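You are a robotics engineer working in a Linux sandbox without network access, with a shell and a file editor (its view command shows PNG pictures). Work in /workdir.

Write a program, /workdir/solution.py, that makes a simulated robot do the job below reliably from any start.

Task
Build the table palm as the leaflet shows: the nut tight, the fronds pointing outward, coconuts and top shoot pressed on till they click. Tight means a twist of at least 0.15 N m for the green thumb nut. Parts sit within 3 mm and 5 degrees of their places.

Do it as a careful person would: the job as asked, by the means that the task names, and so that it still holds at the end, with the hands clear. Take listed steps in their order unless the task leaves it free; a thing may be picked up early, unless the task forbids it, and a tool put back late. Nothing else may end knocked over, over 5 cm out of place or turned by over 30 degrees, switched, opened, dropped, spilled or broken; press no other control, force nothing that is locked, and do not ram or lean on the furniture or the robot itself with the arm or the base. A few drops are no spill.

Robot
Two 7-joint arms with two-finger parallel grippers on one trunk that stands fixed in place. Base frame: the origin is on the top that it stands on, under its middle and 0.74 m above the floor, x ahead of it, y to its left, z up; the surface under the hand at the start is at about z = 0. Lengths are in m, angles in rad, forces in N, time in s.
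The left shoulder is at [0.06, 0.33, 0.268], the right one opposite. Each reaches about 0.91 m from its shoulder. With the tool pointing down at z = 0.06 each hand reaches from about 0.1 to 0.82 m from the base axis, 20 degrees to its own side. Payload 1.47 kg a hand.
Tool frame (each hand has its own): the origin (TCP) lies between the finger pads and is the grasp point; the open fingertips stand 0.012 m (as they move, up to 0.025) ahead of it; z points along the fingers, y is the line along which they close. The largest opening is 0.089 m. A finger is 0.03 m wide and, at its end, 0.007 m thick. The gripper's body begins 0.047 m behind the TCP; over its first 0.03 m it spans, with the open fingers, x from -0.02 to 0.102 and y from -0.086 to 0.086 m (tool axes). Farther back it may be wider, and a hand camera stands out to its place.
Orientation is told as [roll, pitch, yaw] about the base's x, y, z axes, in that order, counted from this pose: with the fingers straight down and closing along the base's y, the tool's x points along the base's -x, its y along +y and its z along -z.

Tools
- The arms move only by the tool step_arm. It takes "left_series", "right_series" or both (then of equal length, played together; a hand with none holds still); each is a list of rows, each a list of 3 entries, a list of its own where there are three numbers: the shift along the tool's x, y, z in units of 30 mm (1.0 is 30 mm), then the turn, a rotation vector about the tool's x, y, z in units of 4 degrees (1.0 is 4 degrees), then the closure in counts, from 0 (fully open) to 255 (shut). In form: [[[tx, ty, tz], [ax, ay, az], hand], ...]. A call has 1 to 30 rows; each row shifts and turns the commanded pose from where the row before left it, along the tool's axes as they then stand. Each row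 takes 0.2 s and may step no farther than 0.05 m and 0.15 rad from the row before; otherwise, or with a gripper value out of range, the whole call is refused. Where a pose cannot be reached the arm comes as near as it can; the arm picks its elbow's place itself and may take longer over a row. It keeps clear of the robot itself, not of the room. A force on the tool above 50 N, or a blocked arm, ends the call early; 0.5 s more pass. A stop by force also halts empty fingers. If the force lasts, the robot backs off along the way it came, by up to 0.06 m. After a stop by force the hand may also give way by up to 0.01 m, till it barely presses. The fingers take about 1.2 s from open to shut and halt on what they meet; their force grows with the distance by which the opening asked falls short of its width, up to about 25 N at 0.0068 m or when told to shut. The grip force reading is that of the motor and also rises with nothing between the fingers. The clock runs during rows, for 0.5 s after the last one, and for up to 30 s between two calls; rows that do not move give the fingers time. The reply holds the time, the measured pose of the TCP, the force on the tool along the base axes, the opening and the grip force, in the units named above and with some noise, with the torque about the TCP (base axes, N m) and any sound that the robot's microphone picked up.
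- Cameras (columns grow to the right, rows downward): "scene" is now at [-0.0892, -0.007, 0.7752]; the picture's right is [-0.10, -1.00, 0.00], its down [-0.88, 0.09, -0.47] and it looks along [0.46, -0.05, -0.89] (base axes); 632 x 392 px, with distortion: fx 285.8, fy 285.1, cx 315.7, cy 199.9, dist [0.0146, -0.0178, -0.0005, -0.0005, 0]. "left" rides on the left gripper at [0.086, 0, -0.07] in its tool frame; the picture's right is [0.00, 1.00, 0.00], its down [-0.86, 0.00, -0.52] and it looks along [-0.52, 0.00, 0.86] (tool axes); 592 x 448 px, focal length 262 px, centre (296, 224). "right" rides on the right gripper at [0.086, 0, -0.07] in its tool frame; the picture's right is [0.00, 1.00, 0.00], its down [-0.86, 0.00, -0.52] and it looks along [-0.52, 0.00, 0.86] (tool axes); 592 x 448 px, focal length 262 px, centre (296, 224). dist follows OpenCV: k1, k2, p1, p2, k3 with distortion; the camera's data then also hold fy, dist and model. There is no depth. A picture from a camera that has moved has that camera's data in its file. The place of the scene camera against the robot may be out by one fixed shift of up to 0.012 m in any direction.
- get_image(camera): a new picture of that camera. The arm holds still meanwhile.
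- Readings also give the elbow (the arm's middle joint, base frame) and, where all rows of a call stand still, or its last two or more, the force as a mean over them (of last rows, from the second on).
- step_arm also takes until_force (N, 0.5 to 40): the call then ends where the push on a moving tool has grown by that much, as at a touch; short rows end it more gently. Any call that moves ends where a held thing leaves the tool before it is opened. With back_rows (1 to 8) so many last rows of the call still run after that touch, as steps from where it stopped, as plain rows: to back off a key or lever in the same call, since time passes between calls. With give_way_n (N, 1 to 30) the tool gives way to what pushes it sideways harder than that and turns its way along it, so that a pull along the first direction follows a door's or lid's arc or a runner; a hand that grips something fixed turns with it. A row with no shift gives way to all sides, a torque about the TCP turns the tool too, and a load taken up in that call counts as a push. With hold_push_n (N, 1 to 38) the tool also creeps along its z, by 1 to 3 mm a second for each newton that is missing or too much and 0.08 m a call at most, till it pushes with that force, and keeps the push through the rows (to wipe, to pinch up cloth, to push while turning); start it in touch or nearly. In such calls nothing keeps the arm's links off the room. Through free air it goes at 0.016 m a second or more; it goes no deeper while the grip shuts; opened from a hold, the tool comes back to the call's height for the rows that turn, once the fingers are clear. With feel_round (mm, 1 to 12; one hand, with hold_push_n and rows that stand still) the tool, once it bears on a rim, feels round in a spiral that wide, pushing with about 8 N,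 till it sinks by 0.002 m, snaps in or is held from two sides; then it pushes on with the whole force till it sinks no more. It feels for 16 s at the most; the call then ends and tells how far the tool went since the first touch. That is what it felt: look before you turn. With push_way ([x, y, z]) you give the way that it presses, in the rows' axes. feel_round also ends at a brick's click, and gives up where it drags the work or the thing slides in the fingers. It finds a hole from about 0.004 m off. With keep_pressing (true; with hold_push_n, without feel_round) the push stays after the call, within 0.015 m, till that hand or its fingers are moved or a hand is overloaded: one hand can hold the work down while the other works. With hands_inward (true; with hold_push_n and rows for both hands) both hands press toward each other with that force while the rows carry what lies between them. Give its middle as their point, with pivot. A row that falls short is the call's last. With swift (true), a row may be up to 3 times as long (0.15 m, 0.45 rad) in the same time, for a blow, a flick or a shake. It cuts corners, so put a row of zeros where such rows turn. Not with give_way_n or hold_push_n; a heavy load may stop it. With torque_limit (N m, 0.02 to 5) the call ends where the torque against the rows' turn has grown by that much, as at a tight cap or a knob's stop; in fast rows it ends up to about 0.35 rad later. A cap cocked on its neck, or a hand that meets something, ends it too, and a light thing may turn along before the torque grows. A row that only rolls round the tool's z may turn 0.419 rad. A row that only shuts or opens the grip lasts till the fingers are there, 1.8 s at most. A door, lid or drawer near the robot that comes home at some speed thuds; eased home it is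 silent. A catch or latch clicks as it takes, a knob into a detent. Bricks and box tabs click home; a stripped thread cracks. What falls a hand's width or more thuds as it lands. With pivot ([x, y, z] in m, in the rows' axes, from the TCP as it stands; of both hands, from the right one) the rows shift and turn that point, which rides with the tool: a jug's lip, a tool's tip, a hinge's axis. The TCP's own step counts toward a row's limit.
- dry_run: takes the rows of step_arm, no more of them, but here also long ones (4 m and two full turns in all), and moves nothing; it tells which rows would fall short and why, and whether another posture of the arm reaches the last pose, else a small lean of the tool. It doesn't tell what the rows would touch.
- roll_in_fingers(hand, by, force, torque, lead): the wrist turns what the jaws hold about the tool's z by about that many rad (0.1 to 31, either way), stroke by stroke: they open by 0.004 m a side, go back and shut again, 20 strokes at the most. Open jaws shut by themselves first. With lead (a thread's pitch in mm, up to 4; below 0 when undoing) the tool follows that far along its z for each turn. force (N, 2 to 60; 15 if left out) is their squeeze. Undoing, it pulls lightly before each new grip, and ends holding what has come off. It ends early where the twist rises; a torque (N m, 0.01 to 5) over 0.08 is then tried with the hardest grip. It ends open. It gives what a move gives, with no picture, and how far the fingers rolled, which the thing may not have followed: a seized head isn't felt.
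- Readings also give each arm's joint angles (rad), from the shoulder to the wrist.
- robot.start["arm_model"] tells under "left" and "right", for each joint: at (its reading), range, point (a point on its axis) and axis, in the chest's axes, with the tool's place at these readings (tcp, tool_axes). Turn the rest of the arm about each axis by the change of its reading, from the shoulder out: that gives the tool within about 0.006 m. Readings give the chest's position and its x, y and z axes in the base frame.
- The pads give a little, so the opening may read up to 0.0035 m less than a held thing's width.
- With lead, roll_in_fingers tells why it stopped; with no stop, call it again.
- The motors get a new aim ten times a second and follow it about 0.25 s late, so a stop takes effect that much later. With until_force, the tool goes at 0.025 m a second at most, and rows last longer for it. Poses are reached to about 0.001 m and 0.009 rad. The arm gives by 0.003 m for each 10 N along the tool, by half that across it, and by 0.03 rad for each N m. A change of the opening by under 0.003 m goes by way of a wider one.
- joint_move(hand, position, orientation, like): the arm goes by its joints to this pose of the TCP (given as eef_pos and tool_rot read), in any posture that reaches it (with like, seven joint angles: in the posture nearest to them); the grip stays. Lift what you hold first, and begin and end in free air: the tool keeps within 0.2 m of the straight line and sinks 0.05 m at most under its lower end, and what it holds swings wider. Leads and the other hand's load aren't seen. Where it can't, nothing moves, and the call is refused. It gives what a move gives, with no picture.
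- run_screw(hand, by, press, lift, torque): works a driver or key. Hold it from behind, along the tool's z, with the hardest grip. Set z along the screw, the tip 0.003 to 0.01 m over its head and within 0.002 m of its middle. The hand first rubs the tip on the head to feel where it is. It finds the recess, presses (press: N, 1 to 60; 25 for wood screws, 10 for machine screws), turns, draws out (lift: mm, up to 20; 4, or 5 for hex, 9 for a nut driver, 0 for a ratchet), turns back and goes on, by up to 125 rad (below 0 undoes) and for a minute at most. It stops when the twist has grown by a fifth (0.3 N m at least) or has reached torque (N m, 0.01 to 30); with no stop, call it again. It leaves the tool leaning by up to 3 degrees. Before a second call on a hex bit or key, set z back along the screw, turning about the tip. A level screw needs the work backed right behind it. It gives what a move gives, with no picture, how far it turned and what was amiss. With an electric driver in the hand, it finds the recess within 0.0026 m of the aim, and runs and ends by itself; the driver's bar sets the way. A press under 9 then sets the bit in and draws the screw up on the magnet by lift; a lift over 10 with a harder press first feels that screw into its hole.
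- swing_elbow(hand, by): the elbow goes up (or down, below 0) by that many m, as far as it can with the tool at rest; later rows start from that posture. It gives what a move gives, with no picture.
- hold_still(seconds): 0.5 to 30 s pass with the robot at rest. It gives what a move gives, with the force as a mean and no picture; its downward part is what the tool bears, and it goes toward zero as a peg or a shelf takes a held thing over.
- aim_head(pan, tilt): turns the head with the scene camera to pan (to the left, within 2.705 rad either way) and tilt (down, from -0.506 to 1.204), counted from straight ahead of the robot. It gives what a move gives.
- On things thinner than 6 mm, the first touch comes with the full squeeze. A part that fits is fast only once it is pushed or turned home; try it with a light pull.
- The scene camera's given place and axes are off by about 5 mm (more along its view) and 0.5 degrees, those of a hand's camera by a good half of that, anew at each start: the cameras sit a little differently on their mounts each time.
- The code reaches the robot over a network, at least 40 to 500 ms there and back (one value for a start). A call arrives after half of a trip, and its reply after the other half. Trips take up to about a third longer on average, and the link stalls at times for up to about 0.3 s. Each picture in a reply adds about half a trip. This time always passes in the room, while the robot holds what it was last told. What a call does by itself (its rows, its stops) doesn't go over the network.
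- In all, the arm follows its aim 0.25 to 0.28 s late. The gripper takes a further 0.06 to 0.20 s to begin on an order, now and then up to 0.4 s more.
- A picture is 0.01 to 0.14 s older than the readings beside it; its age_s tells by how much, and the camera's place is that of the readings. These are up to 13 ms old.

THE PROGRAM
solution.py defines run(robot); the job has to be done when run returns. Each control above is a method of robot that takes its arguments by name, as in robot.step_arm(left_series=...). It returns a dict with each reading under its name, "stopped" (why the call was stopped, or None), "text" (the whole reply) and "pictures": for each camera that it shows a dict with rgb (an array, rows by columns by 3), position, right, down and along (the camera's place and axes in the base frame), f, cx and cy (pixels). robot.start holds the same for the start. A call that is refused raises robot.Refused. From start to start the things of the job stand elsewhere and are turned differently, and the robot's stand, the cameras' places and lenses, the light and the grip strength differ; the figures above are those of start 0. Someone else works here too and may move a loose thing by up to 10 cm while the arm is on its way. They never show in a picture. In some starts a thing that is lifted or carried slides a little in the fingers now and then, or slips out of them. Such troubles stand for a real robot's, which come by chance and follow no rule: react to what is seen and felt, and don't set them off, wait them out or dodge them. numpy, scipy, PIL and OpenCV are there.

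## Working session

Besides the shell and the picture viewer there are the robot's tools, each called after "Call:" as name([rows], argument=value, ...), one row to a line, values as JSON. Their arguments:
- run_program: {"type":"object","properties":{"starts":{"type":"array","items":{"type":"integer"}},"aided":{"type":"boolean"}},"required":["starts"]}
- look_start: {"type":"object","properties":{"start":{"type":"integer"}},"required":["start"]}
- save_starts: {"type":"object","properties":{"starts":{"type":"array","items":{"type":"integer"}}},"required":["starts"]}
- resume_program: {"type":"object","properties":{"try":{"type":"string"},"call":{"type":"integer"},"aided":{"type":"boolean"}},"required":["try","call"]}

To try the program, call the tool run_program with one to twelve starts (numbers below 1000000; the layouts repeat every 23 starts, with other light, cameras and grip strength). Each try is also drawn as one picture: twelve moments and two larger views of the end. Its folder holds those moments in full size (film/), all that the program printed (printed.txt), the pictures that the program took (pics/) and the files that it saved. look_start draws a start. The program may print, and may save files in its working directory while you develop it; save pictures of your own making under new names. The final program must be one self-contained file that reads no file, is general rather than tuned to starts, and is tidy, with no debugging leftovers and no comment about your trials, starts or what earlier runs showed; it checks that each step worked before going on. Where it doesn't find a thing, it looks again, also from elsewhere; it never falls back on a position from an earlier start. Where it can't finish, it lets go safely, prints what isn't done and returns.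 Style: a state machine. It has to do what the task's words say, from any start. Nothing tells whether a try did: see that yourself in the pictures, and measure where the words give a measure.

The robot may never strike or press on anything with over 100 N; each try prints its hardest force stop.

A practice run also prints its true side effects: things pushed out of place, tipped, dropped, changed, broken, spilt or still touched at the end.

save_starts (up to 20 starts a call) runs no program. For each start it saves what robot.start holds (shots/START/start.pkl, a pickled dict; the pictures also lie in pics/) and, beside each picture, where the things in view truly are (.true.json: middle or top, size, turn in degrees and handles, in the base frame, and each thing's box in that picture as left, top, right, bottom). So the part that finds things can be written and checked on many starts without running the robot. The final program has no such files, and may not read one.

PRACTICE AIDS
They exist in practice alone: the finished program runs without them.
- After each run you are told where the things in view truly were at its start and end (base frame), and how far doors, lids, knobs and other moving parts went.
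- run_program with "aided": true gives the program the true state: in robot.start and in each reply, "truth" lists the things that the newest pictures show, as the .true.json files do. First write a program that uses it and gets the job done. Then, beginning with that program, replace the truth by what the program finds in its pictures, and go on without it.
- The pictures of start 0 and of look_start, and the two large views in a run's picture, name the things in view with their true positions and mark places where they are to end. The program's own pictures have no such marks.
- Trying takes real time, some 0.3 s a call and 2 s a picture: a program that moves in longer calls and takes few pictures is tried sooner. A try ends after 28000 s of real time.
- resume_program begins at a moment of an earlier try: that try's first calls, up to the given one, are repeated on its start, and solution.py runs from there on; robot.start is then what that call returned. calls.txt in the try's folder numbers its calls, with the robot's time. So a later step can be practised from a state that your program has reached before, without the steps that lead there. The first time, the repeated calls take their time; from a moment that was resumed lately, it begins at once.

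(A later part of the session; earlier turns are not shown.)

View /workdir/v/a.png

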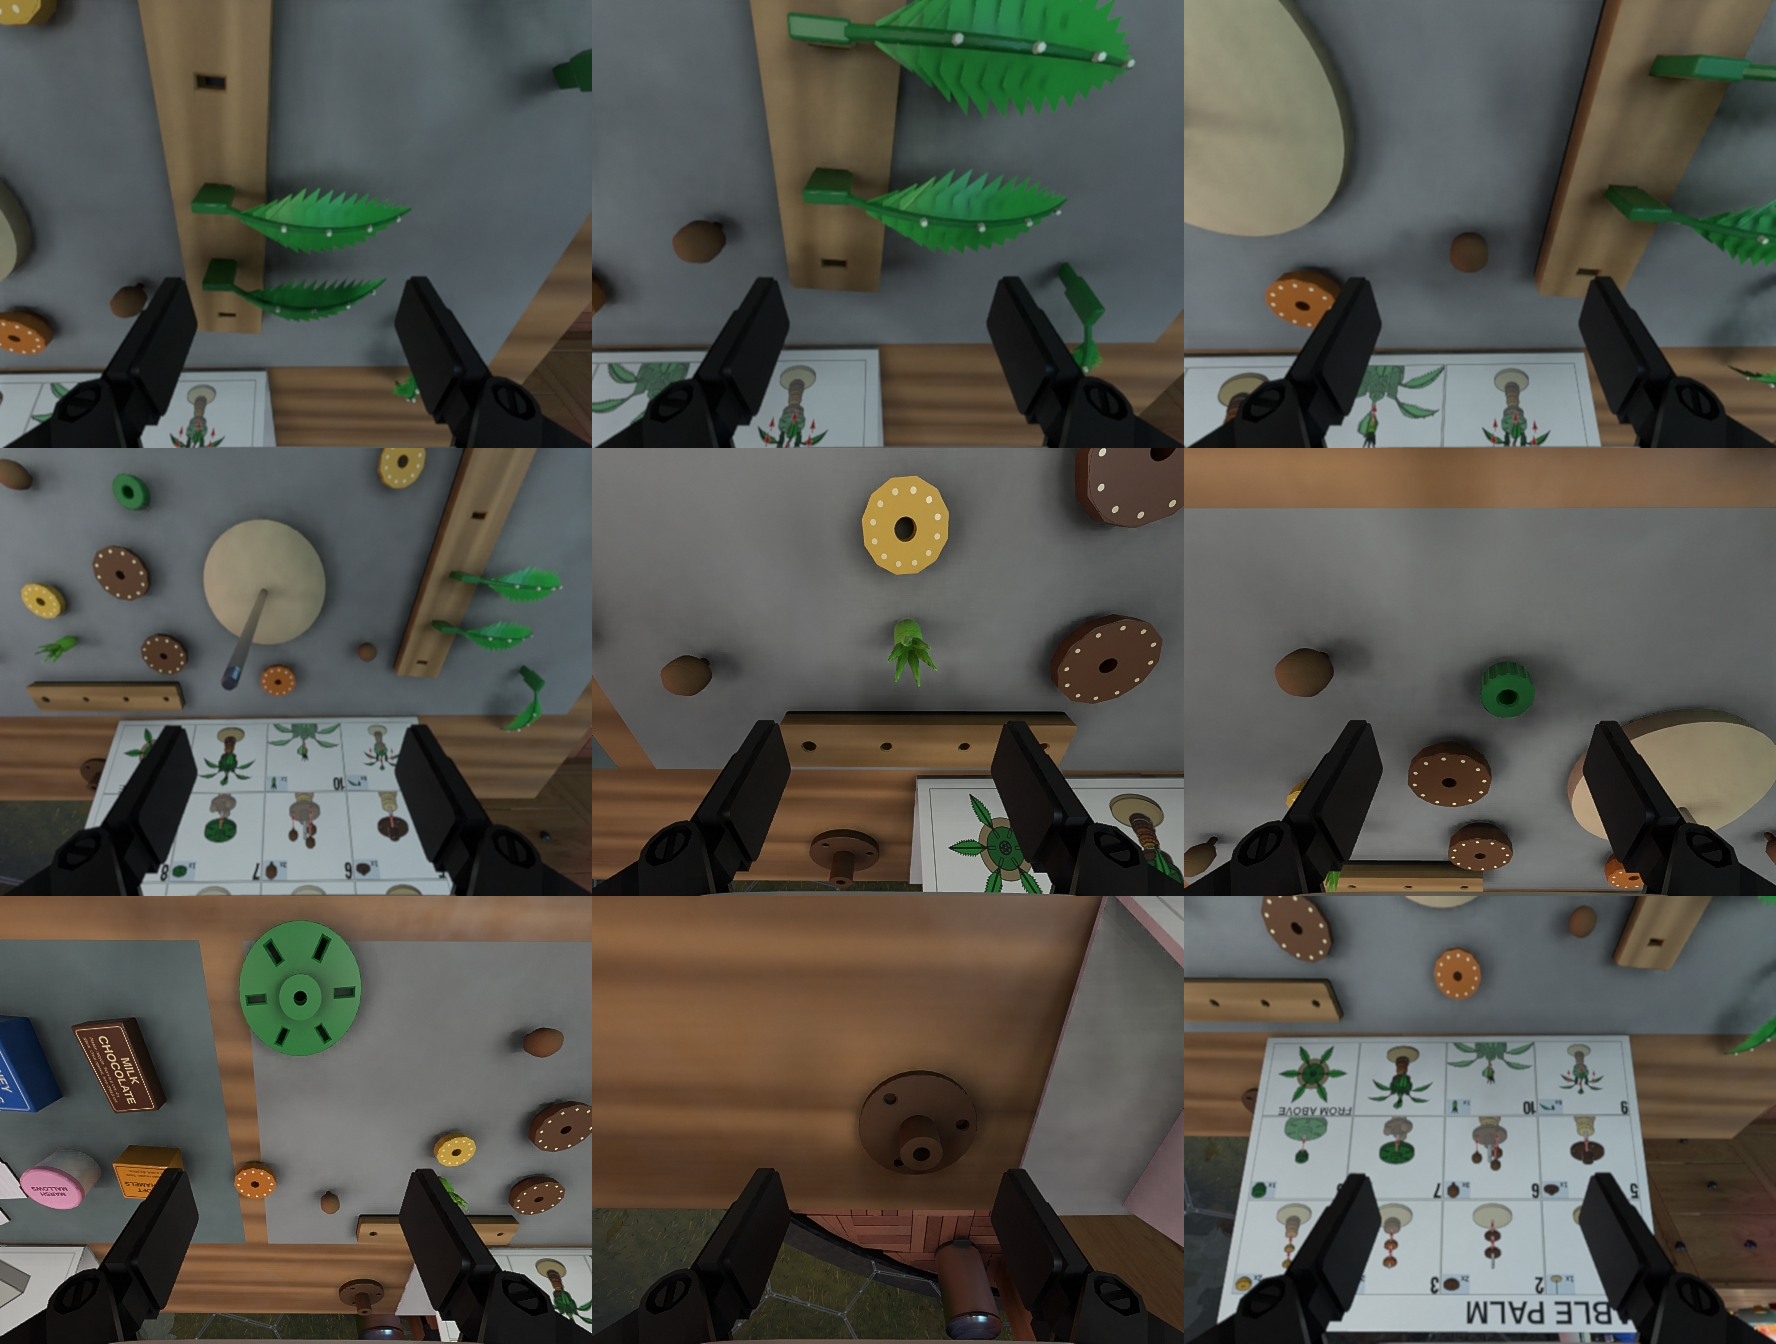

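```bash
cd /workdir; cat > dev/base.py <<'E'
import numpy as np, cv2, time, json, pickle, os
from scipy.spatial.transform import Rotation as Rot
np.set_printoptions(precision=4,suppress=True,linewidth=160)
R0=np.diag([-1.,1.,-1.])
def rpy2R(r): return Rot.from_euler('xyz',r).as_matrix()@R0
def R2rpy(R): return Rot.from_matrix(R@R0).as_euler('xyz')
def tool(yaw,tilt=0.,roll=0.): 
    return Rot.from_euler('z',yaw).as_matrix()@Rot.from_euler('y',tilt).as_matrix()@Rot.from_euler('x',roll).as_matrix()@R0
D=np.radians
class X:
    def __init__(s,robot):
        s.r=robot; s.last=robot.start; s.grip={'left':0,'right':0}; s.n=0; s.cmd={h:s.pose(h) for h in s.grip}; s.v=True
    def pose(s,h): return np.array(s.last[h+'_eef_pos']),rpy2R(s.last[h+'_tool_rot'])
    def rows(s,h,p,R,step=0.04,ang=0.13,frm=None):
        p0,Ra=frm or s.cmd[h]; R=Ra if R is None else R; p=np.array(p,float)
        rv=Rot.from_matrix(Ra.T@R).as_rotvec()
        n=int(max(1,np.ceil(np.linalg.norm(p-p0)/step),np.ceil(np.linalg.norm(rv)/ang)))
        out=[];Rc=Ra
        for i in range(n):
            out.append([(Rc.T@(p-p0)/n/0.03).tolist(),(np.degrees(rv)/n/4).tolist(),s.grip[h]])
            Rc=Rc@Rot.from_rotvec(rv/n).as_matrix()
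        return out
    def call(s,name,**k):
        r=getattr(s.r,name)(**k)
        if 'left_eef_pos' in r: s.last=r
        return r
    def move(s,h,p,R=None,step=0.04,ang=0.13,still=0,**k):
        R=s.cmd[h][1] if R is None else R
        rows=s.rows(h,p,R,step,ang)+[[[0,0,0],[0,0,0],s.grip[h]]]*still
        for i in range(0,len(rows),30):
            r=s.call('step_arm',**{h+'_series':rows[i:i+30]},**k)
            if r['stopped']: break
        s.cmd[h]=(np.array(p,float),R)
        if s.v: s.show(h)
        if r['stopped'] or 'short' in r['text']: s.cmd[h]=s.pose(h)
        return r
    def show(s,h,tag=''):
        r=s.last; p,R=s.pose(h); c,Rc=s.cmd[h]
        print(tag,'t',r['time'],h[0],p,'err mm',((p-c)*1000).round(1),(Rot.from_matrix(R@Rc.T).as_rotvec()*1000).round(0),'F',r[h+'_ft_force'],'M',r[h+'_moment'],'gap',r[h+'_finger_gap'],r[h+'_gripper_force'],r['stopped'] or '', extra(r) or '')
    def hand(s,h,c):
        s.grip[h]=c; r=s.call('step_arm',**{h+'_series':[[[0,0,0],[0,0,0],c]]}); s.show(h,'hand %s'%c); return r
    def wait(s,h,t=0.5):
        r=s.call('hold_still',seconds=t); s.show(h,'wait'); return r
    def pic(s,c,name=None):
        r=s.call('get_image',camera=c); p=dict(r['pictures'][c]); s.n+=1
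        p['truth']=r.get('truth'); p['read']={k:v for k,v in s.last.items() if k not in('pictures','truth')}
        name=name or 'p%03d'%s.n
        pickle.dump(p,open(name+'.pkl','wb')); cv2.imwrite(name+'.png',p['rgb'][:,:,::-1].copy())
        return p
    def view(s,h,target,R,dist,name,off=(0,0)):
        """camera looks at target from dist"""
        al=np.array([-0.518,0,0.8555]); dn=np.array([-0.8555,0,-0.518]); rt=np.array([0,1.,0])
        pt=np.array([0.086,0,-0.07])+dist*(al+off[0]*rt+off[1]*dn)
        p=np.array(target)-R@pt
        s.move(h,p,R,still=3); return s.pic(h,name)
def extra(r):
    return [l for l in r['text'].split('\n') if not l.startswith(('time','left_','right_','chest','head','left joints allow','right joints allow'))]
E
cat > dev/e2.py <<'E'
def run(robot):
    x=X(robot)
    h='right'
    x.move('left',[0.35,0.35,0.3],tool(0))
    x.move(h,[0.33,-0.33,0.15],tool(0)); x.wait(h); x.wait(h); x.wait(h,2)
    # ring calibration views
    c=[0.332,-0.22,0.016]
    for i,(yaw,tilt,d,off) in enumerate([(0,0,.2,(0,-.2)),(60,0,.2,(.3,-.2)),(120,0,.22,(-.3,-.3)),(60,20,.22,(0,0)),(0,25,.2,(0,0)),(-60,0,.2,(0,-.3)),(-60,-20,.25,(0,-.3))]):
        x.view(h,c,tool(D(yaw),D(tilt)),d,'cal%d'%i,off)
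    x.move(h,[0.3,-0.36,0.15],tool(0))
    x.move(h,[0.31,-0.36,0.05],tool(0),still=2)
    for c in (0,50,100,150,200,230,255):
        x.hand(h,c); x.wait(h); x.pic(h,'gap%d'%c)
        x.move(h,[0.31,-0.36,0.032],still=1)
        x.move(h,[0.31,-0.36,0.0],step=0.002,until_force=3); x.wait(h)
        x.move(h,[0.31,-0.36,0.05],still=3)
    x.hand(h,0)
    x.move(h,[0.31,-0.36,0.15])
    # crown
    for i,(yaw,tilt,d,off) in enumerate([(0,0,.16,(0,-.3)),(-60,0,.15,(0,-.2)),(60,0,.15,(0,-.2))]):
        x.view(h,[0.195,-0.416,0.013],tool(D(yaw),D(tilt)),d,'crown%d'%i,off)
    x.move(h,[0.31,-0.36,0.15],tool(0))
    for nm,c in (('coco',[0.226,-0.232,0.014]),('nut',[0.228,-0.135,0.01]),('shoot',[0.39,-0.265,0.02])):
        for i,(yaw,tilt,d,off) in enumerate([(0,0,.14,(0,-.4)),(0,-15,.17,(0,.35)),(70,-15,.17,(0,.35))]):
            x.view(h,c,tool(D(yaw),D(tilt)),d,nm+'%d'%i,off)
        x.move(h,x.cmd[h][0]+[0,0,0.08],tool(0))
    x.move(h,[0.5,-0.4,0.15],tool(0))
    for i,(yaw,tilt,d,off) in enumerate([(0,0,.14,(0,-.3)),(0,-15,.19,(0,.35)),(30,0,.15,(0,0))]):
        x.view(h,[0.621,-0.314,0.012],tool(D(yaw),D(tilt)),d,'collar%d'%i,off)
    x.move(h,[0.4,-0.4,0.25],tool(0))
    x.move(h,[0.3,-0.1,0.28],tool(0))
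    for i,(yaw,tilt,d,off) in enumerate([(0,0,.17,(0,0.2)),(60,0,.17,(0,.2)),(90,-25,.2,(0,.2)),(0,-25,.2,(0,0.2))]):
        x.view(h,[0.31,-0.02,0.17],tool(D(yaw),D(tilt)),d,'rod%d'%i,off)
    x.move(h,[0.33,-0.08,0.28],tool(0))
    x.view(h,[0.56,-0.08,0.13],tool(0,D(-25)),.24,'leaf0',(0,-.25))
    x.view(h,[0.58,0.05,0.13],tool(0,D(-25)),.24,'leaf1',(0,-.25))
    x.view(h,[0.56,-0.16,0.13],tool(0,D(-25)),.24,'leaf2',(0,-.25))
E
cat dev/base.py dev/e2.py > solution.py
```

```text
(no output)
```

Call:
run_program(starts=[0])

```text
start 0: the program ran to its end; ended at 171 s after 124 calls; force stops 0; side effects: none; picture: runs/005_start0/film.png
truly, at the start (base frame, m): large trunk ring middle [0.396, -0.153, 0.008], turned -84.0 degrees; large trunk ring middle [0.305, -0.171, 0.008], turned -85.0 degrees; medium trunk ring middle [0.375, -0.461, 0.008], turned 152.0 degrees; medium trunk ring middle [0.432, -0.02, 0.008], turned -125.0 degrees; small trunk ring middle [0.217, 0.089, 0.008], turned -163.0 degrees; small trunk ring middle [0.332, -0.263, 0.008], turned -101.0 degrees; coconut collar middle [0.621, -0.314, 0.015], turned 69.0 degrees; palm crown middle [0.195, -0.416, 0.013], turned 34.0 degrees; palm frond middle [0.112, 0.132, 0.022], turned -1.0 degrees; palm frond middle [0.213, 0.299, 0.016], turned -142.0 degrees; palm frond middle [0.136, -0.002, 0.016], turned 93.0 degrees; palm frond middle [0.309, 0.207, 0.029], turned 85.0 degrees; palm frond middle [0.359, 0.203, 0.029], turned 85.0 degrees; palm frond middle [0.473, 0.296, 0.016], turned 8.0 degrees; small coconut middle [0.39, 0.084, 0.014], turned 152.0 degrees; small coconut middle [0.226, -0.232, 0.014], turned 74.0 degrees
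truly, at the end (base frame, m): large trunk ring middle [0.38, -0.15, 0.008], turned -91.0 degrees; large trunk ring middle [0.305, -0.171, 0.008], turned -85.0 degrees; medium trunk ring middle [0.375, -0.461, 0.008], turned 152.0 degrees; medium trunk ring middle [0.432, -0.02, 0.008], turned -125.0 degrees; small trunk ring middle [0.217, 0.089, 0.008], turned -163.0 degrees; small trunk ring middle [0.332, -0.263, 0.008], turned -101.0 degrees; coconut collar middle [0.621, -0.314, 0.015], turned 69.0 degrees; palm crown middle [0.195, -0.416, 0.013], turned 34.0 degrees; palm frond middle [0.112, 0.132, 0.022], turned -1.0 degrees; palm frond middle [0.213, 0.299, 0.016], turned -142.0 degrees; palm frond middle [0.136, -0.002, 0.016], turned 93.0 degrees; palm frond middle [0.309, 0.207, 0.029], turned 85.0 degrees; palm frond middle [0.359, 0.203, 0.029], turned 85.0 degrees; palm frond middle [0.473, 0.296, 0.016], turned 8.0 degrees; small coconut middle [0.39, 0.084, 0.014], turned 152.0 degrees; small coconut middle [0.226, -0.232, 0.014], turned 74.0 degrees
m [-1.9 -0.4  0.4] [ 2. -3.  5.] F [0.6, -0.4, -0.3] M [0.03, 0.01, -0.05] gap 0.0885 0.0  
 t 129.0 r [ 0.3254 -0.2669  0.0482] err mm [-1.9 -1.9 -1.2] [ 5. -7.  1.] F [-0.2, 0.2, -0.6] M [0.02, 0.04, 0.0] gap 0.0885 0.0  
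 t 131.4 r [ 0.3545 -0.3039  0.0503] err mm [-14.1  20.    0.9] [  -2.   -7. -432.] F [0.1, -0.3, 0.2] M [-0.04, -0.01, 0.02] gap 0.0885 0.1  ['right hand out of reach, approached as far as the arm can: row 7 (row 7: joint 7 at its end (1 is at the shoulder); short by 0.003 m and 0.07 rad)']
 t 133.9 r [ 0.3555 -0.305   0.1292] err mm [ 1.  -1.1 -1.1] [ 2.  2. -4.] F [-0.5, 0.5, 0.1] M [0.0, -0.02, 0.02] gap 0.0885 0.0  
 t 135.7 r [ 0.4987 -0.3994  0.147 ] err mm [-1.3  0.6 -3. ] [ 4.  7. -0.] F [-0.3, 0.4, -0.3] M [0.01, 0.0, 0.02] gap 0.0885 0.1  
 t 138.2 r [ 0.6695 -0.3126  0.0807] err mm [-0.9  1.4 -2.8] [ 2.  3. -2.] F [-0.5, -0.4, -1.3] M [0.01, -0.01, 0.0] gap 0.0885 0.0  
 t 140.7 r [ 0.5395 -0.3142  0.0488] err mm [ 0.5 -0.2 -1.4] [ 3. -0. -2.] F [0.0, -0.7, -0.2] M [0.0, -0.02, 0.02] gap 0.0885 0.1  
 t 143.4 r [ 0.6277 -0.3112  0.067 ] err mm [-0.5 -1.3 -3.3] [ 5.  1. -7.] F [0.5, -0.7, 0.2] M [-0.02, 0.01, 0.04] gap 0.0885 0.1  
 t 146.1 r [ 0.4017 -0.4006  0.2504] err mm [ 1.7 -0.6  0.4] [ 0. -3.  0.] F [0.1, -0.5, 0.6] M [0.01, 0.02, -0.02] gap 0.0885 0.1  
 t 148.5 r [ 0.3037 -0.0984  0.2817] err mm [3.7 1.6 1.7] [-2.  0.  0.] F [0.8, 0.3, 0.1] M [-0.01, 0.01, -0.02] gap 0.0885 0.0  
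 t 150.4 r [ 0.2808 -0.0206  0.2277] err mm [ 1.9 -0.6 -0.1] [ 5.  2. -2.] F [0.4, 0.2, 0.4] M [-0.01, -0.01, -0.01] gap 0.0885 0.0  
 t 153.9 r [ 0.2964 -0.0477  0.2278] err mm [ 2.  -0.7 -0. ] [ 4.  3. -1.] F [-1.3, 0.3, 0.1] M [-0.02, 0.02, -0.01] gap 0.0885 0.1  
 t 156.9 r [ 0.311  -0.1007  0.2227] err mm [1.  0.2 1.8] [ 1.  2. -3.] F [0.5, -0.4, 0.9] M [0.0, 0.03, -0.01] gap 0.0885 0.1  
 t 161.2 r [ 0.2302 -0.0206  0.2212] err mm [ 1.1 -0.6  0.3] [ 5. -4. -1.] F [-0.1, -0.2, 0.1] M [0.02, 0.01, -0.03] gap 0.0885 0.0  
 t 163.1 r [ 0.3335 -0.0827  0.2798] err mm [ 3.5 -2.7 -0.2] [ 5.  5. -0.] F [0.8, 1.3, -0.6] M [0.01, 0.01, -0.01] gap 0.0885 0.0  
 t 165.4 r [ 0.5021 -0.0823  0.2838] err mm [ 0.6 -2.3 -2.5] [ 0.  0. -3.] F [-0.2, 0.4, 0.7] M [0.01, 0.0, -0.01] gap 0.0885 0.0  
 t 167.9 r [0.5216 0.0478 0.2859] err mm [ 0.1 -2.2 -0.4] [0. 1. 0.] F [1.0, 0.7, -0.3] M [-0.02, -0.03, -0.03] gap 0.0885 0.1  
 t 170.7 r [ 0.4994 -0.1606  0.2848] err mm [-2.1 -0.6 -1.5] [0. 1. 0.] F [-0.1, -0.4, 0.0] M [0.01, -0.03, 0.04] gap 0.0885 0.0
```

```bash
cd /workdir; d=$(ls -d runs/* | tail -1); echo $d; cut -c1-250 $d/printed.txt | sed 's/ M \[[^]]*\]//' | head -62
```

```text
runs/005_start0
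 t 2.2 l [0.3501 0.3508 0.3   ] err mm [0.1 0.8 0. ] [-2.  0.  0.] F [-0.1, 0.1, 0.4] gap 0.0888 0.0  
 t 3.9 r [ 0.3301 -0.3289  0.1494] err mm [ 0.1  1.1 -0.6] [2. 0. 0.] F [0.9, 0.2, -0.4] gap 0.0885 0.1  
wait t 5.1 r [ 0.3303 -0.3287  0.1498] err mm [ 0.3  1.3 -0.2] [0. 0. 0.] F [0.1, -0.4, -0.8] gap 0.0885 0.0  
wait t 6.4 r [ 0.3303 -0.3287  0.1498] err mm [ 0.3  1.3 -0.2] [0. 0. 0.] F [-0.9, 0.3, 0.1] gap 0.0885 0.1  
wait t 9.1 r [ 0.3303 -0.3287  0.1498] err mm [ 0.3  1.3 -0.2] [0. 0. 0.] F [-0.3, -0.9, 0.4] gap 0.0885 0.1  
 t 11.0 r [ 0.3501 -0.2201  0.1371] err mm [ 1.5 -0.1 -0.7] [0. 0. 0.] F [0.4, 0.0, 0.8] gap 0.0885 0.1  
 t 14.4 r [ 0.3928 -0.2359  0.1374] err mm [ 0.5 -0.3 -0.4] [-2.  0. -0.] F [0.5, -0.8, 0.0] gap 0.0885 0.0  
 t 16.1 r [ 0.3533 -0.2329  0.1466] err mm [ 92.7  -4.6 -21.8] [   5.   -4. -746.] F [-0.4, -0.5, 0.4] gap 0.0885 0.1  ['right hand out of reach, approached as far as the arm can: row 3 (row 3: joint 2, 7 at its end (1 is at the sho
 t 18.5 r [ 0.3393 -0.2076  0.1379] err mm [0.2 0.1 1.3] [-2.  1.  2.] F [-0.3, -1.2, -0.3] gap 0.0885 0.0  
 t 22.0 r [ 0.3592 -0.2205  0.1156] err mm [ 0.4 -0.5  0.5] [-5.  7.  4.] F [-0.5, 0.5, 0.0] gap 0.0885 0.1  
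 t 25.6 r [ 0.3493 -0.2491  0.149 ] err mm [0.4 0.1 0.8] [-5.  5.  2.] F [-0.2, -0.3, 0.5] gap 0.0885 0.1  
 t 27.9 r [ 0.3109 -0.1816  0.1957] err mm [0.4 1.1 0.9] [-6.  6.  0.] F [-0.3, -0.3, 1.1] gap 0.0885 0.1  
 t 30.7 r [ 0.3003 -0.3589  0.1514] err mm [0.3 1.1 1.4] [-0.  3.  9.] F [-0.6, 0.4, 0.2] gap 0.0885 0.1  
 t 32.5 r [ 0.3102 -0.359   0.0534] err mm [0.2 1.  3.4] [-9.  5.  5.] F [-0.4, 0.3, -0.6] gap 0.0885 0.0  
hand 0 t 33.4 r [ 0.3102 -0.3589  0.0534] err mm [0.2 1.1 3.4] [-9.  3.  5.] F [0.4, 0.4, 0.3] gap 0.0885 0.0  
wait t 34.6 r [ 0.3102 -0.3589  0.0534] err mm [0.2 1.1 3.4] [-9.  3.  5.] F [0.3, 0.5, -0.3] gap 0.0885 0.2  
 t 36.0 r [ 0.309  -0.359   0.0356] err mm [-1.   1.   3.6] [-9.  5.  5.] F [-0.4, -0.3, -0.4] gap 0.0885 0.0  
 t 39.3 r [ 0.3092 -0.3603  0.0126] err mm [-0.8 -0.3 12.6] [-7.  3.  5.] F [-0.3, -0.2, 1.2] gap 0.0885 0.1 stopped in row 13 (right hand): the force on the tool changed by as much as was asked; the commanded pose now lies on t
wait t 40.6 r [ 0.3102 -0.3613  0.0126] err mm [ 1. -1.  0.] [-2. -0.  0.] F [-0.9, 0.1, 1.0] gap 0.0885 0.0  
 t 42.1 r [ 0.3101 -0.3603  0.0496] err mm [ 0.1 -0.3 -0.4] [-2. -0.  0.] F [0.2, -0.7, 0.2] gap 0.0885 0.0  
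hand 50 t 43.4 r [ 0.3101 -0.3603  0.0496] err mm [ 0.1 -0.3 -0.4] [-2.  2.  0.] F [-0.1, -0.2, 0.4] gap 0.0722 0.1  
wait t 44.6 r [ 0.3101 -0.3603  0.0496] err mm [ 0.1 -0.3 -0.4] [-2.  2.  0.] F [0.1, -0.5, 0.4] gap 0.0722 0.0  
 t 46.1 r [ 0.3106 -0.36    0.0316] err mm [ 0.6  0.  -0.4] [-2.  2.  0.] F [0.2, -1.0, -0.2] gap 0.0722 0.0  
 t 48.5 r [ 0.3113 -0.3607  0.0186] err mm [ 1.3 -0.7 18.6] [-0.  2. -0.] F [0.2, -0.5, 0.1] gap 0.0722 0.1 stopped in row 9 (right hand): the force on the tool changed by as much as was asked; the commanded pose now lies on the 
wait t 49.7 r [ 0.3113 -0.3606  0.0186] err mm [0.  0.1 0. ] [-2. -2.  0.] F [-0.7, -1.0, -0.5] gap 0.0722 0.0  
 t 51.3 r [ 0.3086 -0.3603  0.0514] err mm [-1.4 -0.3  1.4] [-2. -0.  0.] F [0.2, -0.3, 0.1] gap 0.0722 0.0  
hand 100 t 52.6 r [ 0.3086 -0.3603  0.0513] err mm [-1.4 -0.3  1.3] [-2. -0.  0.] F [0.2, 0.8, -0.2] gap 0.0541 0.0  
wait t 53.9 r [ 0.3086 -0.3603  0.0513] err mm [-1.4 -0.3  1.3] [-2. -0.  0.] F [0.3, 0.4, 0.8] gap 0.0541 0.0  
 t 55.4 r [ 0.3086 -0.3603  0.0332] err mm [-1.4 -0.3  1.2] [-2. -0.  0.] F [-0.5, 0.4, 0.7] gap 0.0541 0.0  
 t 57.4 r [ 0.3092 -0.3603  0.0224] err mm [-0.8 -0.3 22.4] [-2. -2.  0.] F [0.0, 0.7, 0.9] gap 0.0541 0.3 stopped in row 6 (right hand): the force on the tool changed by as much as was asked; the commanded pose now lies on the 
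wait t 58.6 r [ 0.3091 -0.3603  0.0225] err mm [-0.1  0.   0.1] [0. 0. 0.] F [0.3, 0.7, 1.0] gap 0.0541 0.4  
 t 60.1 r [ 0.3106 -0.3597  0.0503] err mm [0.6 0.3 0.3] [-0.  2.  0.] F [0.1, 0.6, 0.4] gap 0.0541 0.0  
hand 150 t 61.5 r [ 0.3106 -0.3597  0.0503] err mm [0.6 0.3 0.3] [-0.  2.  0.] F [-0.5, -0.1, -0.8] gap 0.037 0.0  
wait t 62.8 r [ 0.3106 -0.3597  0.0503] err mm [0.6 0.3 0.3] [-0.  2.  0.] F [0.2, 0.3, 0.3] gap 0.037 0.0  
 t 64.3 r [ 0.3106 -0.3597  0.0322] err mm [0.6 0.3 0.2] [-0.  2.  0.] F [0.3, 0.0, -0.7] gap 0.037 0.0  
 t 66.1 r [ 0.3105 -0.3602  0.0247] err mm [ 0.5 -0.2 24.7] [-0.  2.  0.] F [-0.8, -0.4, 1.2] gap 0.037 0.1 stopped in row 6 (right hand): the force on the tool changed by as much as was asked; the commanded pose now lies on th
wait t 67.3 r [ 0.3106 -0.3603  0.0247] err mm [ 0.1 -0.1  0. ] [0. 0. 0.] F [-0.3, 0.3, 0.3] gap 0.037 0.1  
 t 68.9 r [ 0.3096 -0.3582  0.0497] err mm [-0.4  1.8 -0.3] [0. 0. 0.] F [0.0, -0.7, 0.1] gap 0.037 0.1  
hand 200 t 70.2 r [ 0.3096 -0.3582  0.0496] err mm [-0.4  1.8 -0.4] [0. 0. 0.] F [0.1, -0.8, 0.1] gap 0.019 0.1  
wait t 71.4 r [ 0.3096 -0.3582  0.0496] err mm [-0.4  1.8 -0.4] [0. 0. 0.] F [0.4, -0.6, -0.3] gap 0.019 0.0  
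 t 72.8 r [ 0.3101 -0.3589  0.0311] err mm [ 0.1  1.1 -0.9] [0. 0. 0.] F [-1.0, 0.4, 0.5] gap 0.019 0.1  
 t 74.5 r [ 0.31   -0.3589  0.0254] err mm [ 0.   1.1 25.4] [0. 0. 0.] F [0.3, -0.5, -0.1] gap 0.019 0.1 stopped in row 5 (right hand): the force on the tool changed by as much as was asked; the commanded pose now lies on the row'
wait t 75.8 r [ 0.3098 -0.3589  0.0254] err mm [-0.2  0.   0. ] [0. 0. 0.] F [0.4, 1.2, 0.9] gap 0.019 0.1  
 t 77.3 r [ 0.309  -0.3608  0.0507] err mm [-1.  -0.8  0.7] [0. 0. 0.] F [0.7, -0.3, -1.0] gap 0.019 0.1  
hand 230 t 78.7 r [ 0.309  -0.3609  0.0506] err mm [-1.  -0.9  0.6] [0. 0. 0.] F [-0.3, -0.5, -0.5] gap 0.0082 0.0  
wait t 79.9 r [ 0.309  -0.3609  0.0506] err mm [-1.  -0.9  0.6] [0. 0. 0.] F [0.4, -0.6, -0.9] gap 0.0082 0.1  
 t 81.4 r [ 0.3085 -0.3603  0.0311] err mm [-1.5 -0.3 -0.9] [-0.  2. -0.] F [-0.2, 0.7, -0.8] gap 0.0082 0.0  
 t 83.2 r [ 0.3094 -0.3609  0.0253] err mm [-0.6 -0.9 25.3] [ 1.  0. -0.] F [0.1, 0.0, 0.5] gap 0.0082 0.1 stopped in row 5 (right hand): the force on the tool changed by as much as was asked; the commanded pose now lies on the 
wait t 84.4 r [ 0.3094 -0.3609  0.0253] err mm [0. 0. 0.] [0. 0. 0.] F [-0.3, 0.7, -0.5] gap 0.0082 0.1  
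 t 85.9 r [ 0.309  -0.3608  0.0507] err mm [-1.  -0.8  0.7] [0. 0. 0.] F [0.8, 0.0, 0.6] gap 0.0082 0.0  
hand 255 t 87.0 r [ 0.309  -0.3607  0.0506] err mm [-1.  -0.7  0.6] [0. 0. 0.] F [-0.1, 0.6, 0.0] gap 0.0 20.2  
wait t 88.3 r [ 0.309  -0.3607  0.0506] err mm [-1.  -0.7  0.6] [0. 0. 0.] F [-0.3, 0.0, -0.5] gap 0.0 19.8  
 t 89.7 r [ 0.3091 -0.3599  0.0317] err mm [-0.9  0.1 -0.3] [0. 0. 0.] F [0.3, 0.6, 0.5] gap 0.0 20.2  
 t 91.7 r [ 0.3105 -0.3591  0.0245] err mm [ 0.5  0.9 24.5] [0. 0. 0.] F [0.4, -0.1, 0.8] gap 0.0 20.9 stopped in row 6 (right hand): the force on the tool changed by as much as was asked; the commanded pose now lies on the row
wait t 93.0 r [ 0.3102 -0.3605  0.0245] err mm [-0.3 -1.4  0. ] [0. 0. 0.] F [-0.3, -0.4, -0.1] gap 0.0 20.3  
 t 94.5 r [ 0.3109 -0.362   0.0495] err mm [ 0.9 -2.  -0.5] [0. 0. 0.] F [0.6, 0.4, 0.4] gap 0.0 20.4  
hand 0 t 96.6 r [ 0.3109 -0.3619  0.0494] err mm [ 0.9 -1.9 -0.6] [0. 0. 0.] F [-0.4, 0.7, -0.6] gap 0.0885 0.1  
 t 98.1 r [ 0.3086 -0.3586  0.1506] err mm [-1.4  1.4  0.6] [ 0. -2.  0.] F [0.4, -0.2, 0.0] gap 0.0885 0.0  
 t 100.0 r [ 0.2374 -0.4178  0.105 ] err mm [-1.8 -1.8  0.3] [ 3. -0. -2.] F [0.0, -0.2, -0.3] gap 0.0885 0.0  
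 t 103.5 r [ 0.2109 -0.4457  0.0858] err mm [-1.1 -0.3 -1.1] [ 2. -1. -4.] F [-0.4, -0.3, 0.4] gap 0.0885 0.1  
 t 107.1 r [ 0.2139 -0.4033  0.0869] err mm [  1.9 -16.7   0. ] [  -8.   -0. -630.] F [-0.3, -0.5, -0.2] gap 0.0885 0.0  ['right hand out of reach, approached as far as the arm can: row 13 (row 13: joint 2, 7 at its end (1 is at
 t 109.0 r [ 0.3088 -0.3609  0.1506] err mm [-1.2 -0.9  0.6] [4. 9. 2.] F [1.6, -0.5, 0.6] gap 0.0885 0.1  
```

```bash
cd /workdir/runs/005_start0; grep -m1 -o "stopped in.*" printed.txt | cut -c1-400; python3 -c "
import cv2,numpy as np
ims=[cv2.imread('leaf%d.png'%k)[::-1,::-1][130:] for k in (1,0,2)]
a=[cv2.resize(i[:,100:500],None,fx=2.3,fy=2.3,interpolation=cv2.INTER_CUBIC) for i in ims]
cv2.imwrite('/workdir/v/a.png',np.hstack([a[0],a[2]]))
def crop(n,c,r,s):
    im=cv2.imread(n+'.png'); return cv2.resize(cv2.getRectSubPix(im,(2*r,2*r),c),(s,s),interpolation=cv2.INTER_CUBIC)
A=[crop('coco0',(296,119),50,300),crop('coco1',(296,315),50,300),crop('nut0',(296,119),50,300),crop('nut1',(296,315),50,300),crop('shoot0',(296,119),50,300),crop('shoot1',(296,315),50,300)]
B=[crop('crown0',(296,145),100,450),crop('collar0',(296,145),90,450),crop('collar1',(296,315),70,450),crop('rod3',(296,240),110,450)]
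cv2.imwrite('/workdir/v/b.png',np.vstack([np.hstack(A),np.hstack(B)]))"
```

```text
stopped in row 13 (right hand): the force on the tool changed by as much as was asked; the commanded pose now lies on the row's line, as far along as the tool got ["stopped in row 13 (right hand): the force on the tool changed by as much as was asked; the commanded pose now lies on the row's line, as far along as the tool got"]
```

View /workdir/v/a.png

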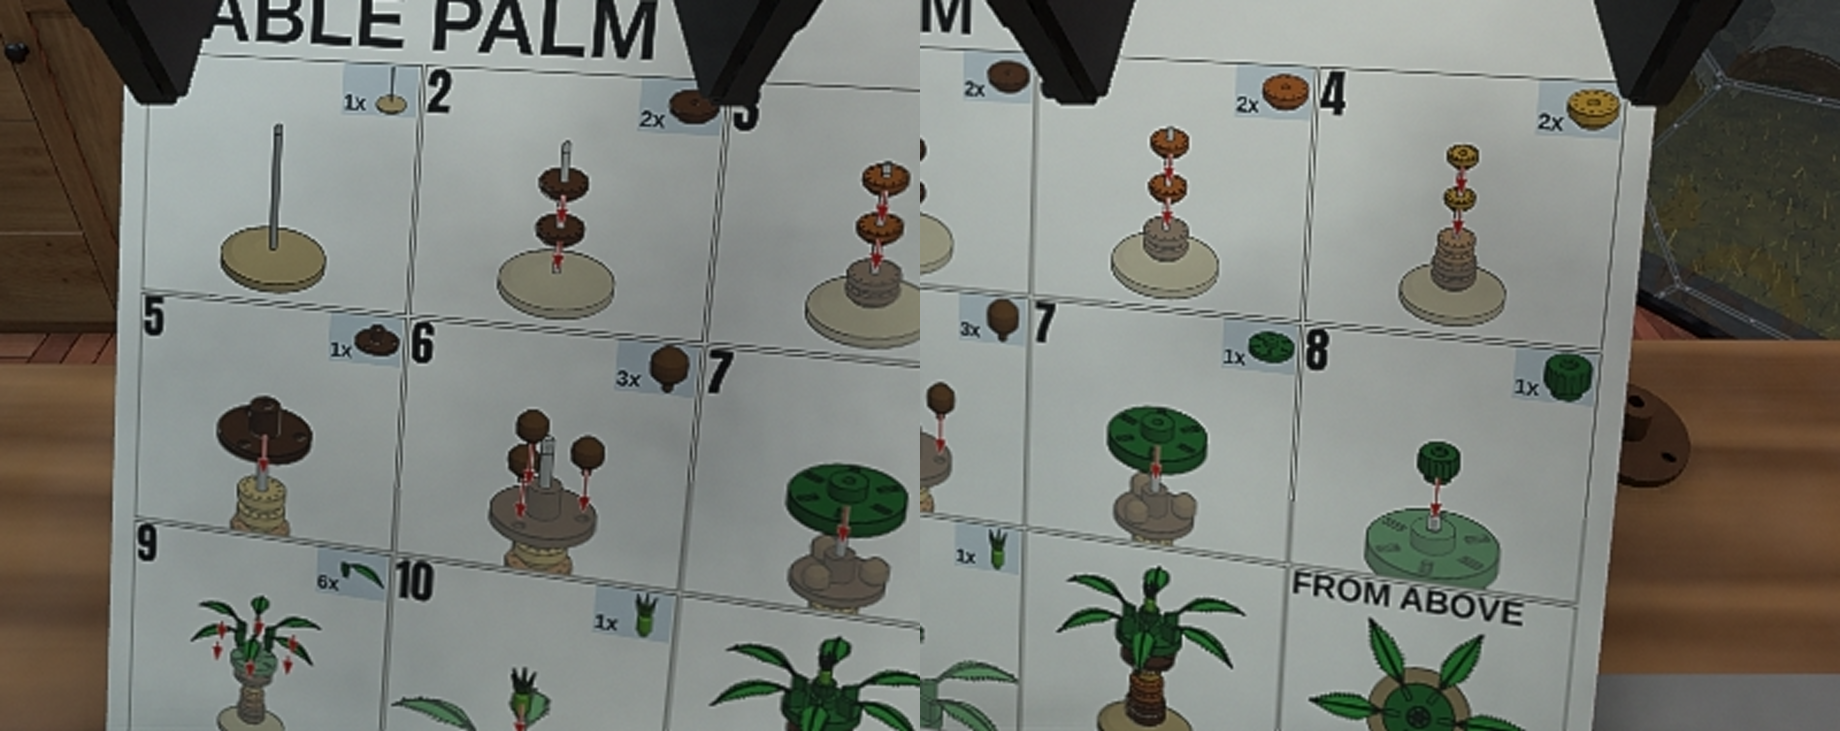

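View /workdir/v/b.png

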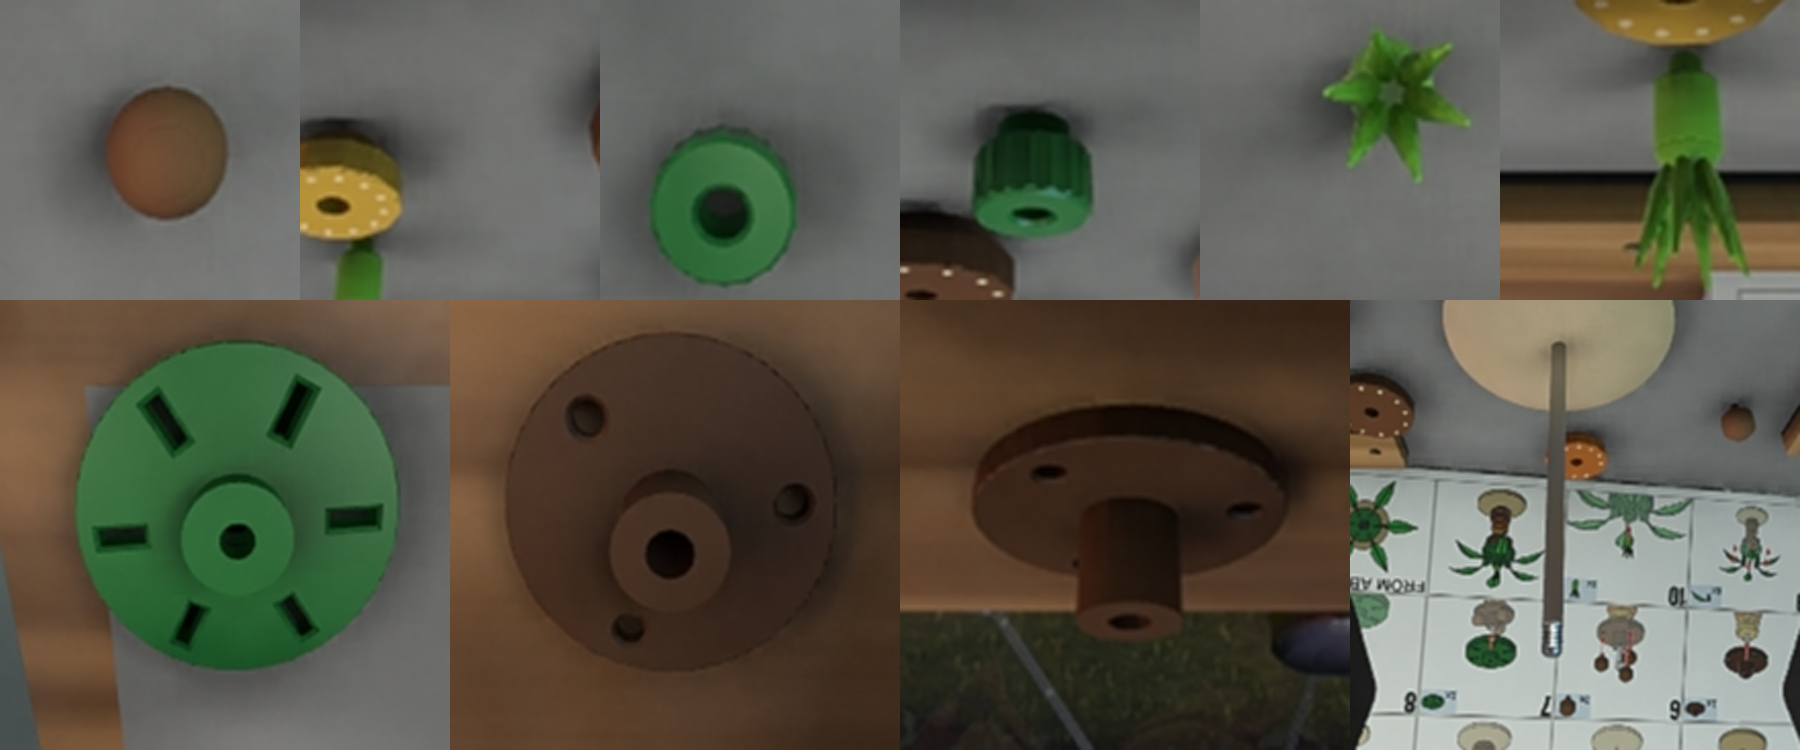

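```bash
cd /workdir; cat > dev/cv0.py <<'E'
import numpy as np, cv2, pickle, glob
from scipy.spatial.transform import Rotation as Rot
from scipy.optimize import least_squares
np.set_printoptions(precision=4,suppress=True,linewidth=160)
R0=np.diag([-1.,1.,-1.])
def rpy2R(r): return Rot.from_euler('xyz',r).as_matrix()@R0
def load(f): return pickle.load(open(f,'rb'))
class Cam:
    def __init__(s,p,corr=np.zeros(6)):
        A=np.array([p['right'],p['down'],p['along']]).T
        u,_,vt=np.linalg.svd(A); A=u@vt
        s.A=A@Rot.from_rotvec(corr[3:]).as_matrix(); s.o=np.array(p['position'])+A@corr[:3]
        s.f=p['f']*(1+(corr[6] if len(corr)>6 else 0)) if False else p['f']; s.c=np.array([p['cx'],p['cy']]); s.rgb=p['rgb']
    def proj(s,P):
        q=(np.asarray(P)-s.o)@s.A; return q[...,:2]/q[...,2:]*s.f+s.c-0.5
    def ray(s,uv):
        uv=(np.asarray(uv,float)+0.5-s.c)/s.f
        return np.concatenate([uv,np.ones(uv.shape[:-1]+(1,))],-1)@s.A.T
    def plane(s,uv,z):
        d=s.ray(uv); return s.o+d*((z-s.o[2])/d[...,2:])
    def ortho(s,o,a,b,na,nb,res):
        i,j=np.meshgrid((np.arange(na)-(na-1)/2)*res,(np.arange(nb)-(nb-1)/2)*res)
        uv=s.proj(np.array(o)+i[...,None]*np.array(a)+j[...,None]*np.array(b)).astype(np.float32)
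        return cv2.remap(s.rgb,uv[...,0],uv[...,1],cv2.INTER_CUBIC)
def dots(rgb):
    b=rgb[...,2].astype(np.float32)
    g=cv2.GaussianBlur(b,(0,0),1.1)-cv2.GaussianBlur(b,(0,0),2.2)
    m=(g==cv2.dilate(g,np.ones((3,3))))&(g>6); m[:2]=m[-2:]=0; m[:,:2]=m[:,-2:]=0
    y,x=np.nonzero(m)
    dx=(g[y,x+1]-g[y,x-1])/2/(2*g[y,x]-g[y,x+1]-g[y,x-1]+1e-9); dy=(g[y+1,x]-g[y-1,x])/2/(2*g[y,x]-g[y+1,x]-g[y-1,x]+1e-9)
    return np.c_[x+dx,y+dy]
E
cat > dev/t1.py <<'E'
from cv0 import *
d='../runs/005_start0/'
P=[load(d+'cal%d.pkl'%i) for i in range(7)]
for p in P[:7]:
    r=p['read']; R=rpy2R(r['right_tool_rot']); c=Cam(p)
    print(R.T@(c.o-r['right_eef_pos']),(R.T@c.A).T.ravel(),p['f'],p['age_s'])
rings=[([0.305,-0.171],.02),([0.332,-0.263],.0125),([0.396,-0.153],.02),([0.375,-0.461],.0165),([0.432,-0.02],.0165)]
obs=[]
for i,p in enumerate(P):
    c=Cam(p); uv=dots(p['rgb']); W=c.plane(uv,0.016)
    for k,(ctr,r) in enumerate(rings):
        m=np.linalg.norm(W[:,:2]-ctr,axis=1)<r+0.008
        if m.sum()<10: continue
        s=least_squares(lambda x:np.linalg.norm(W[m,:2]-x[:2],axis=1)-x[2],[*ctr,r],loss='cauchy',f_scale=.0004)
        ok=abs(s.fun)<.0007
        if ok.sum()>=10: obs.append((i,k,uv[m][ok])); print(i,k,ok.sum(),s.x)
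def res(x):
    out=[]
    cams=[Cam(p,x[:6]) for p in P]
    for i,k,uv in obs:
        cx,cy,r,ph=x[7+4*k:11+4*k]; W=cams[i].plane(uv,x[6])
        a=np.arctan2(W[:,1]-cy,W[:,0]-cx); a=np.round((a-ph)/(np.pi/6))*np.pi/6+ph
        out.append((cams[i].proj(np.c_[cx+r*np.cos(a),cy+r*np.sin(a),a*0+x[6]])-uv).ravel())
    return np.concatenate(out)
yaw=[-85,-101,-84,152,-125]
for off in (0,15):
  x0=np.r_[np.zeros(6),0.016,np.ravel([[*c,r,np.radians(y+off)] for (c,r),y in zip(rings,yaw)])]
  s=least_squares(res,x0,loss='soft_l1',f_scale=.3,x_scale=np.r_[[.001]*7,[.001,.001,.001,.05]*5])
  print(s.x[:7]*1000,'rms',s.fun.std()); print(s.x[7:].reshape(-1,4)*[1,1,1000,57.3])
E
cd dev; python3 t1.py
```

```text
[ 0.0868  0.     -0.069 ] [-0.0004  1.     -0.0014 -0.8551 -0.0011 -0.5184 -0.5184  0.0009  0.8551] 262.1 0.034
[ 0.0869  0.0004 -0.0689] [-0.      1.     -0.     -0.8543 -0.     -0.5198 -0.5198 -0.      0.8543] 262.1 0.034
[ 0.0863  0.0008 -0.0698] [-0.0006  1.     -0.     -0.8567 -0.0005 -0.5159 -0.5159 -0.0003  0.8567] 262.1 0.031
[ 0.0864  0.0002 -0.0692] [ 0.0012  1.     -0.0005 -0.855   0.0007 -0.5187 -0.5187  0.0011  0.855 ] 262.1 0.046
[ 0.0863 -0.0005 -0.0692] [ 0.0003  1.     -0.0027 -0.8561 -0.0011 -0.5169 -0.5169  0.0025  0.8561] 262.1 0.042
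[ 0.0863 -0.0005 -0.0693] [ 0.0011  1.     -0.0012 -0.8563  0.0003 -0.5164 -0.5164  0.0016  0.8563] 262.1 0.042
[ 0.0867 -0.0004 -0.0693] [-0.0007  1.     -0.0027 -0.8567 -0.002  -0.5157 -0.5157  0.0019  0.8567] 262.1 0.034
0 0 12 [ 0.3036 -0.169   0.0218]
0 2 12 [ 0.3956 -0.1497  0.0218]
0 4 12 [ 0.4337 -0.0145  0.0179]
1 0 11 [ 0.3017 -0.1715  0.0231]
1 1 15 [ 0.3286 -0.2631  0.0055]
1 2 12 [ 0.3936 -0.1508  0.0219]
1 4 11 [ 0.4313 -0.0154  0.018 ]
2 0 12 [ 0.3019 -0.1706  0.0219]
2 2 12 [ 0.3938 -0.1516  0.0218]
2 4 12 [ 0.4313 -0.0165  0.0181]
3 0 12 [ 0.3031 -0.1697  0.0218]
3 1 12 [ 0.3297 -0.2627  0.0136]
3 2 12 [ 0.395  -0.1508  0.0218]
4 0 12 [ 0.3044 -0.169   0.0218]
4 1 12 [ 0.331  -0.262   0.0136]
5 0 12 [ 0.3056 -0.1687  0.0217]
5 1 12 [ 0.3323 -0.2611  0.0135]
5 2 12 [ 0.3973 -0.1495  0.0218]
5 3 11 [ 0.3759 -0.4603  0.0178]
6 0 12 [ 0.3055 -0.1685  0.0217]
6 1 12 [ 0.3323 -0.2606  0.0137]
6 2 12 [ 0.397  -0.1494  0.0217]
[-0.9545  0.9272  4.0301  4.729  -3.2534 -5.5181 14.9809] rms 2.2283850533525644
[[   0.3047   -0.1715   21.4968  -84.6208]
 [   0.3314   -0.2629   13.2768 -100.8596]
 [   0.3952   -0.1523   21.4626  -84.2734]
 [   0.3749   -0.459    17.5077  152.3206]
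 [   0.4315   -0.0202   17.4762 -125.3178]]
[-0.0696  1.8397  2.8113  8.0156 -7.1012 -3.7981 14.6744] rms 2.77229527569083
[[  0.3047  -0.1709  21.6534 -84.7385]
 [  0.3345  -0.2627  11.9452 -86.6902]
 [  0.3974  -0.1559  21.379  -68.6568]
 [  0.3744  -0.4602  17.5963 182.2058]
 [  0.4323  -0.0195  17.5287 -95.5476]]
```

```bash
cd /workdir/dev; sed -i 's/if ok.sum()>=10: obs.append((i,k,uv\[m\]\[ok\])); print(i,k,ok.sum(),s.x)/if 12>=ok.sum()>=10: obs.append((i,k,uv[m][ok]))/; s/for off in (0,15)/for off in (0,)/; s/^for p in P\[:7\]/for p in []/' t1.py; cat >> t1.py <<'E'
n=0
for i,k,uv in obs:
    r=s.fun[n:n+2*len(uv)].reshape(-1,2); n+=2*len(uv); print(i,k,r.mean(0).round(2),r.std(0).round(2))
np.save('corr0r.npy',s.x[:6])
E
python3 t1.py
```

```text
[-0.9061  0.9204  4.1387  4.7425 -3.5458 -5.2918 14.9851] rms 0.8387908538440018
[[   0.3047   -0.1715   21.485   -84.644 ]
 [   0.3313   -0.2629   13.4491 -100.8294]
 [   0.3952   -0.1523   21.4505  -84.2918]
 [   0.3748   -0.4589   17.5     152.3041]
 [   0.4315   -0.0203   17.4632 -125.3347]]
0 0 [ 0.11 -0.29] [0.06 0.05]
0 2 [ 0.18 -0.1 ] [0.03 0.06]
0 4 [ 0.08 -0.09] [0.08 0.06]
1 0 [0.26 1.03] [4.62 2.91]
1 2 [0.11 0.05] [0.08 0.07]
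1 4 [0.06 0.02] [0.09 0.12]
2 0 [-0.33 -0.08] [0.05 0.05]
2 2 [-0.27 -0.09] [0.06 0.05]
2 4 [-0.26 -0.21] [0.08 0.19]
3 0 [ 0.03 -0.04] [0.03 0.06]
3 1 [ 0.09 -0.05] [0.08 0.05]
3 2 [-0.04  0.04] [0.04 0.05]
4 0 [0.03 0.17] [0.04 0.06]
4 1 [0.12 0.09] [0.05 0.04]
5 0 [-0.12 -0.  ] [0.07 0.06]
5 1 [-0.12  0.06] [0.04 0.06]
5 2 [-0.1 -0. ] [0.11 0.07]
5 3 [0.01 0.  ] [0.11 0.14]
6 0 [0.04 0.11] [0.05 0.07]
6 1 [0.08 0.11] [0.05 0.13]
6 2 [0.01 0.08] [0.07 0.06]
```

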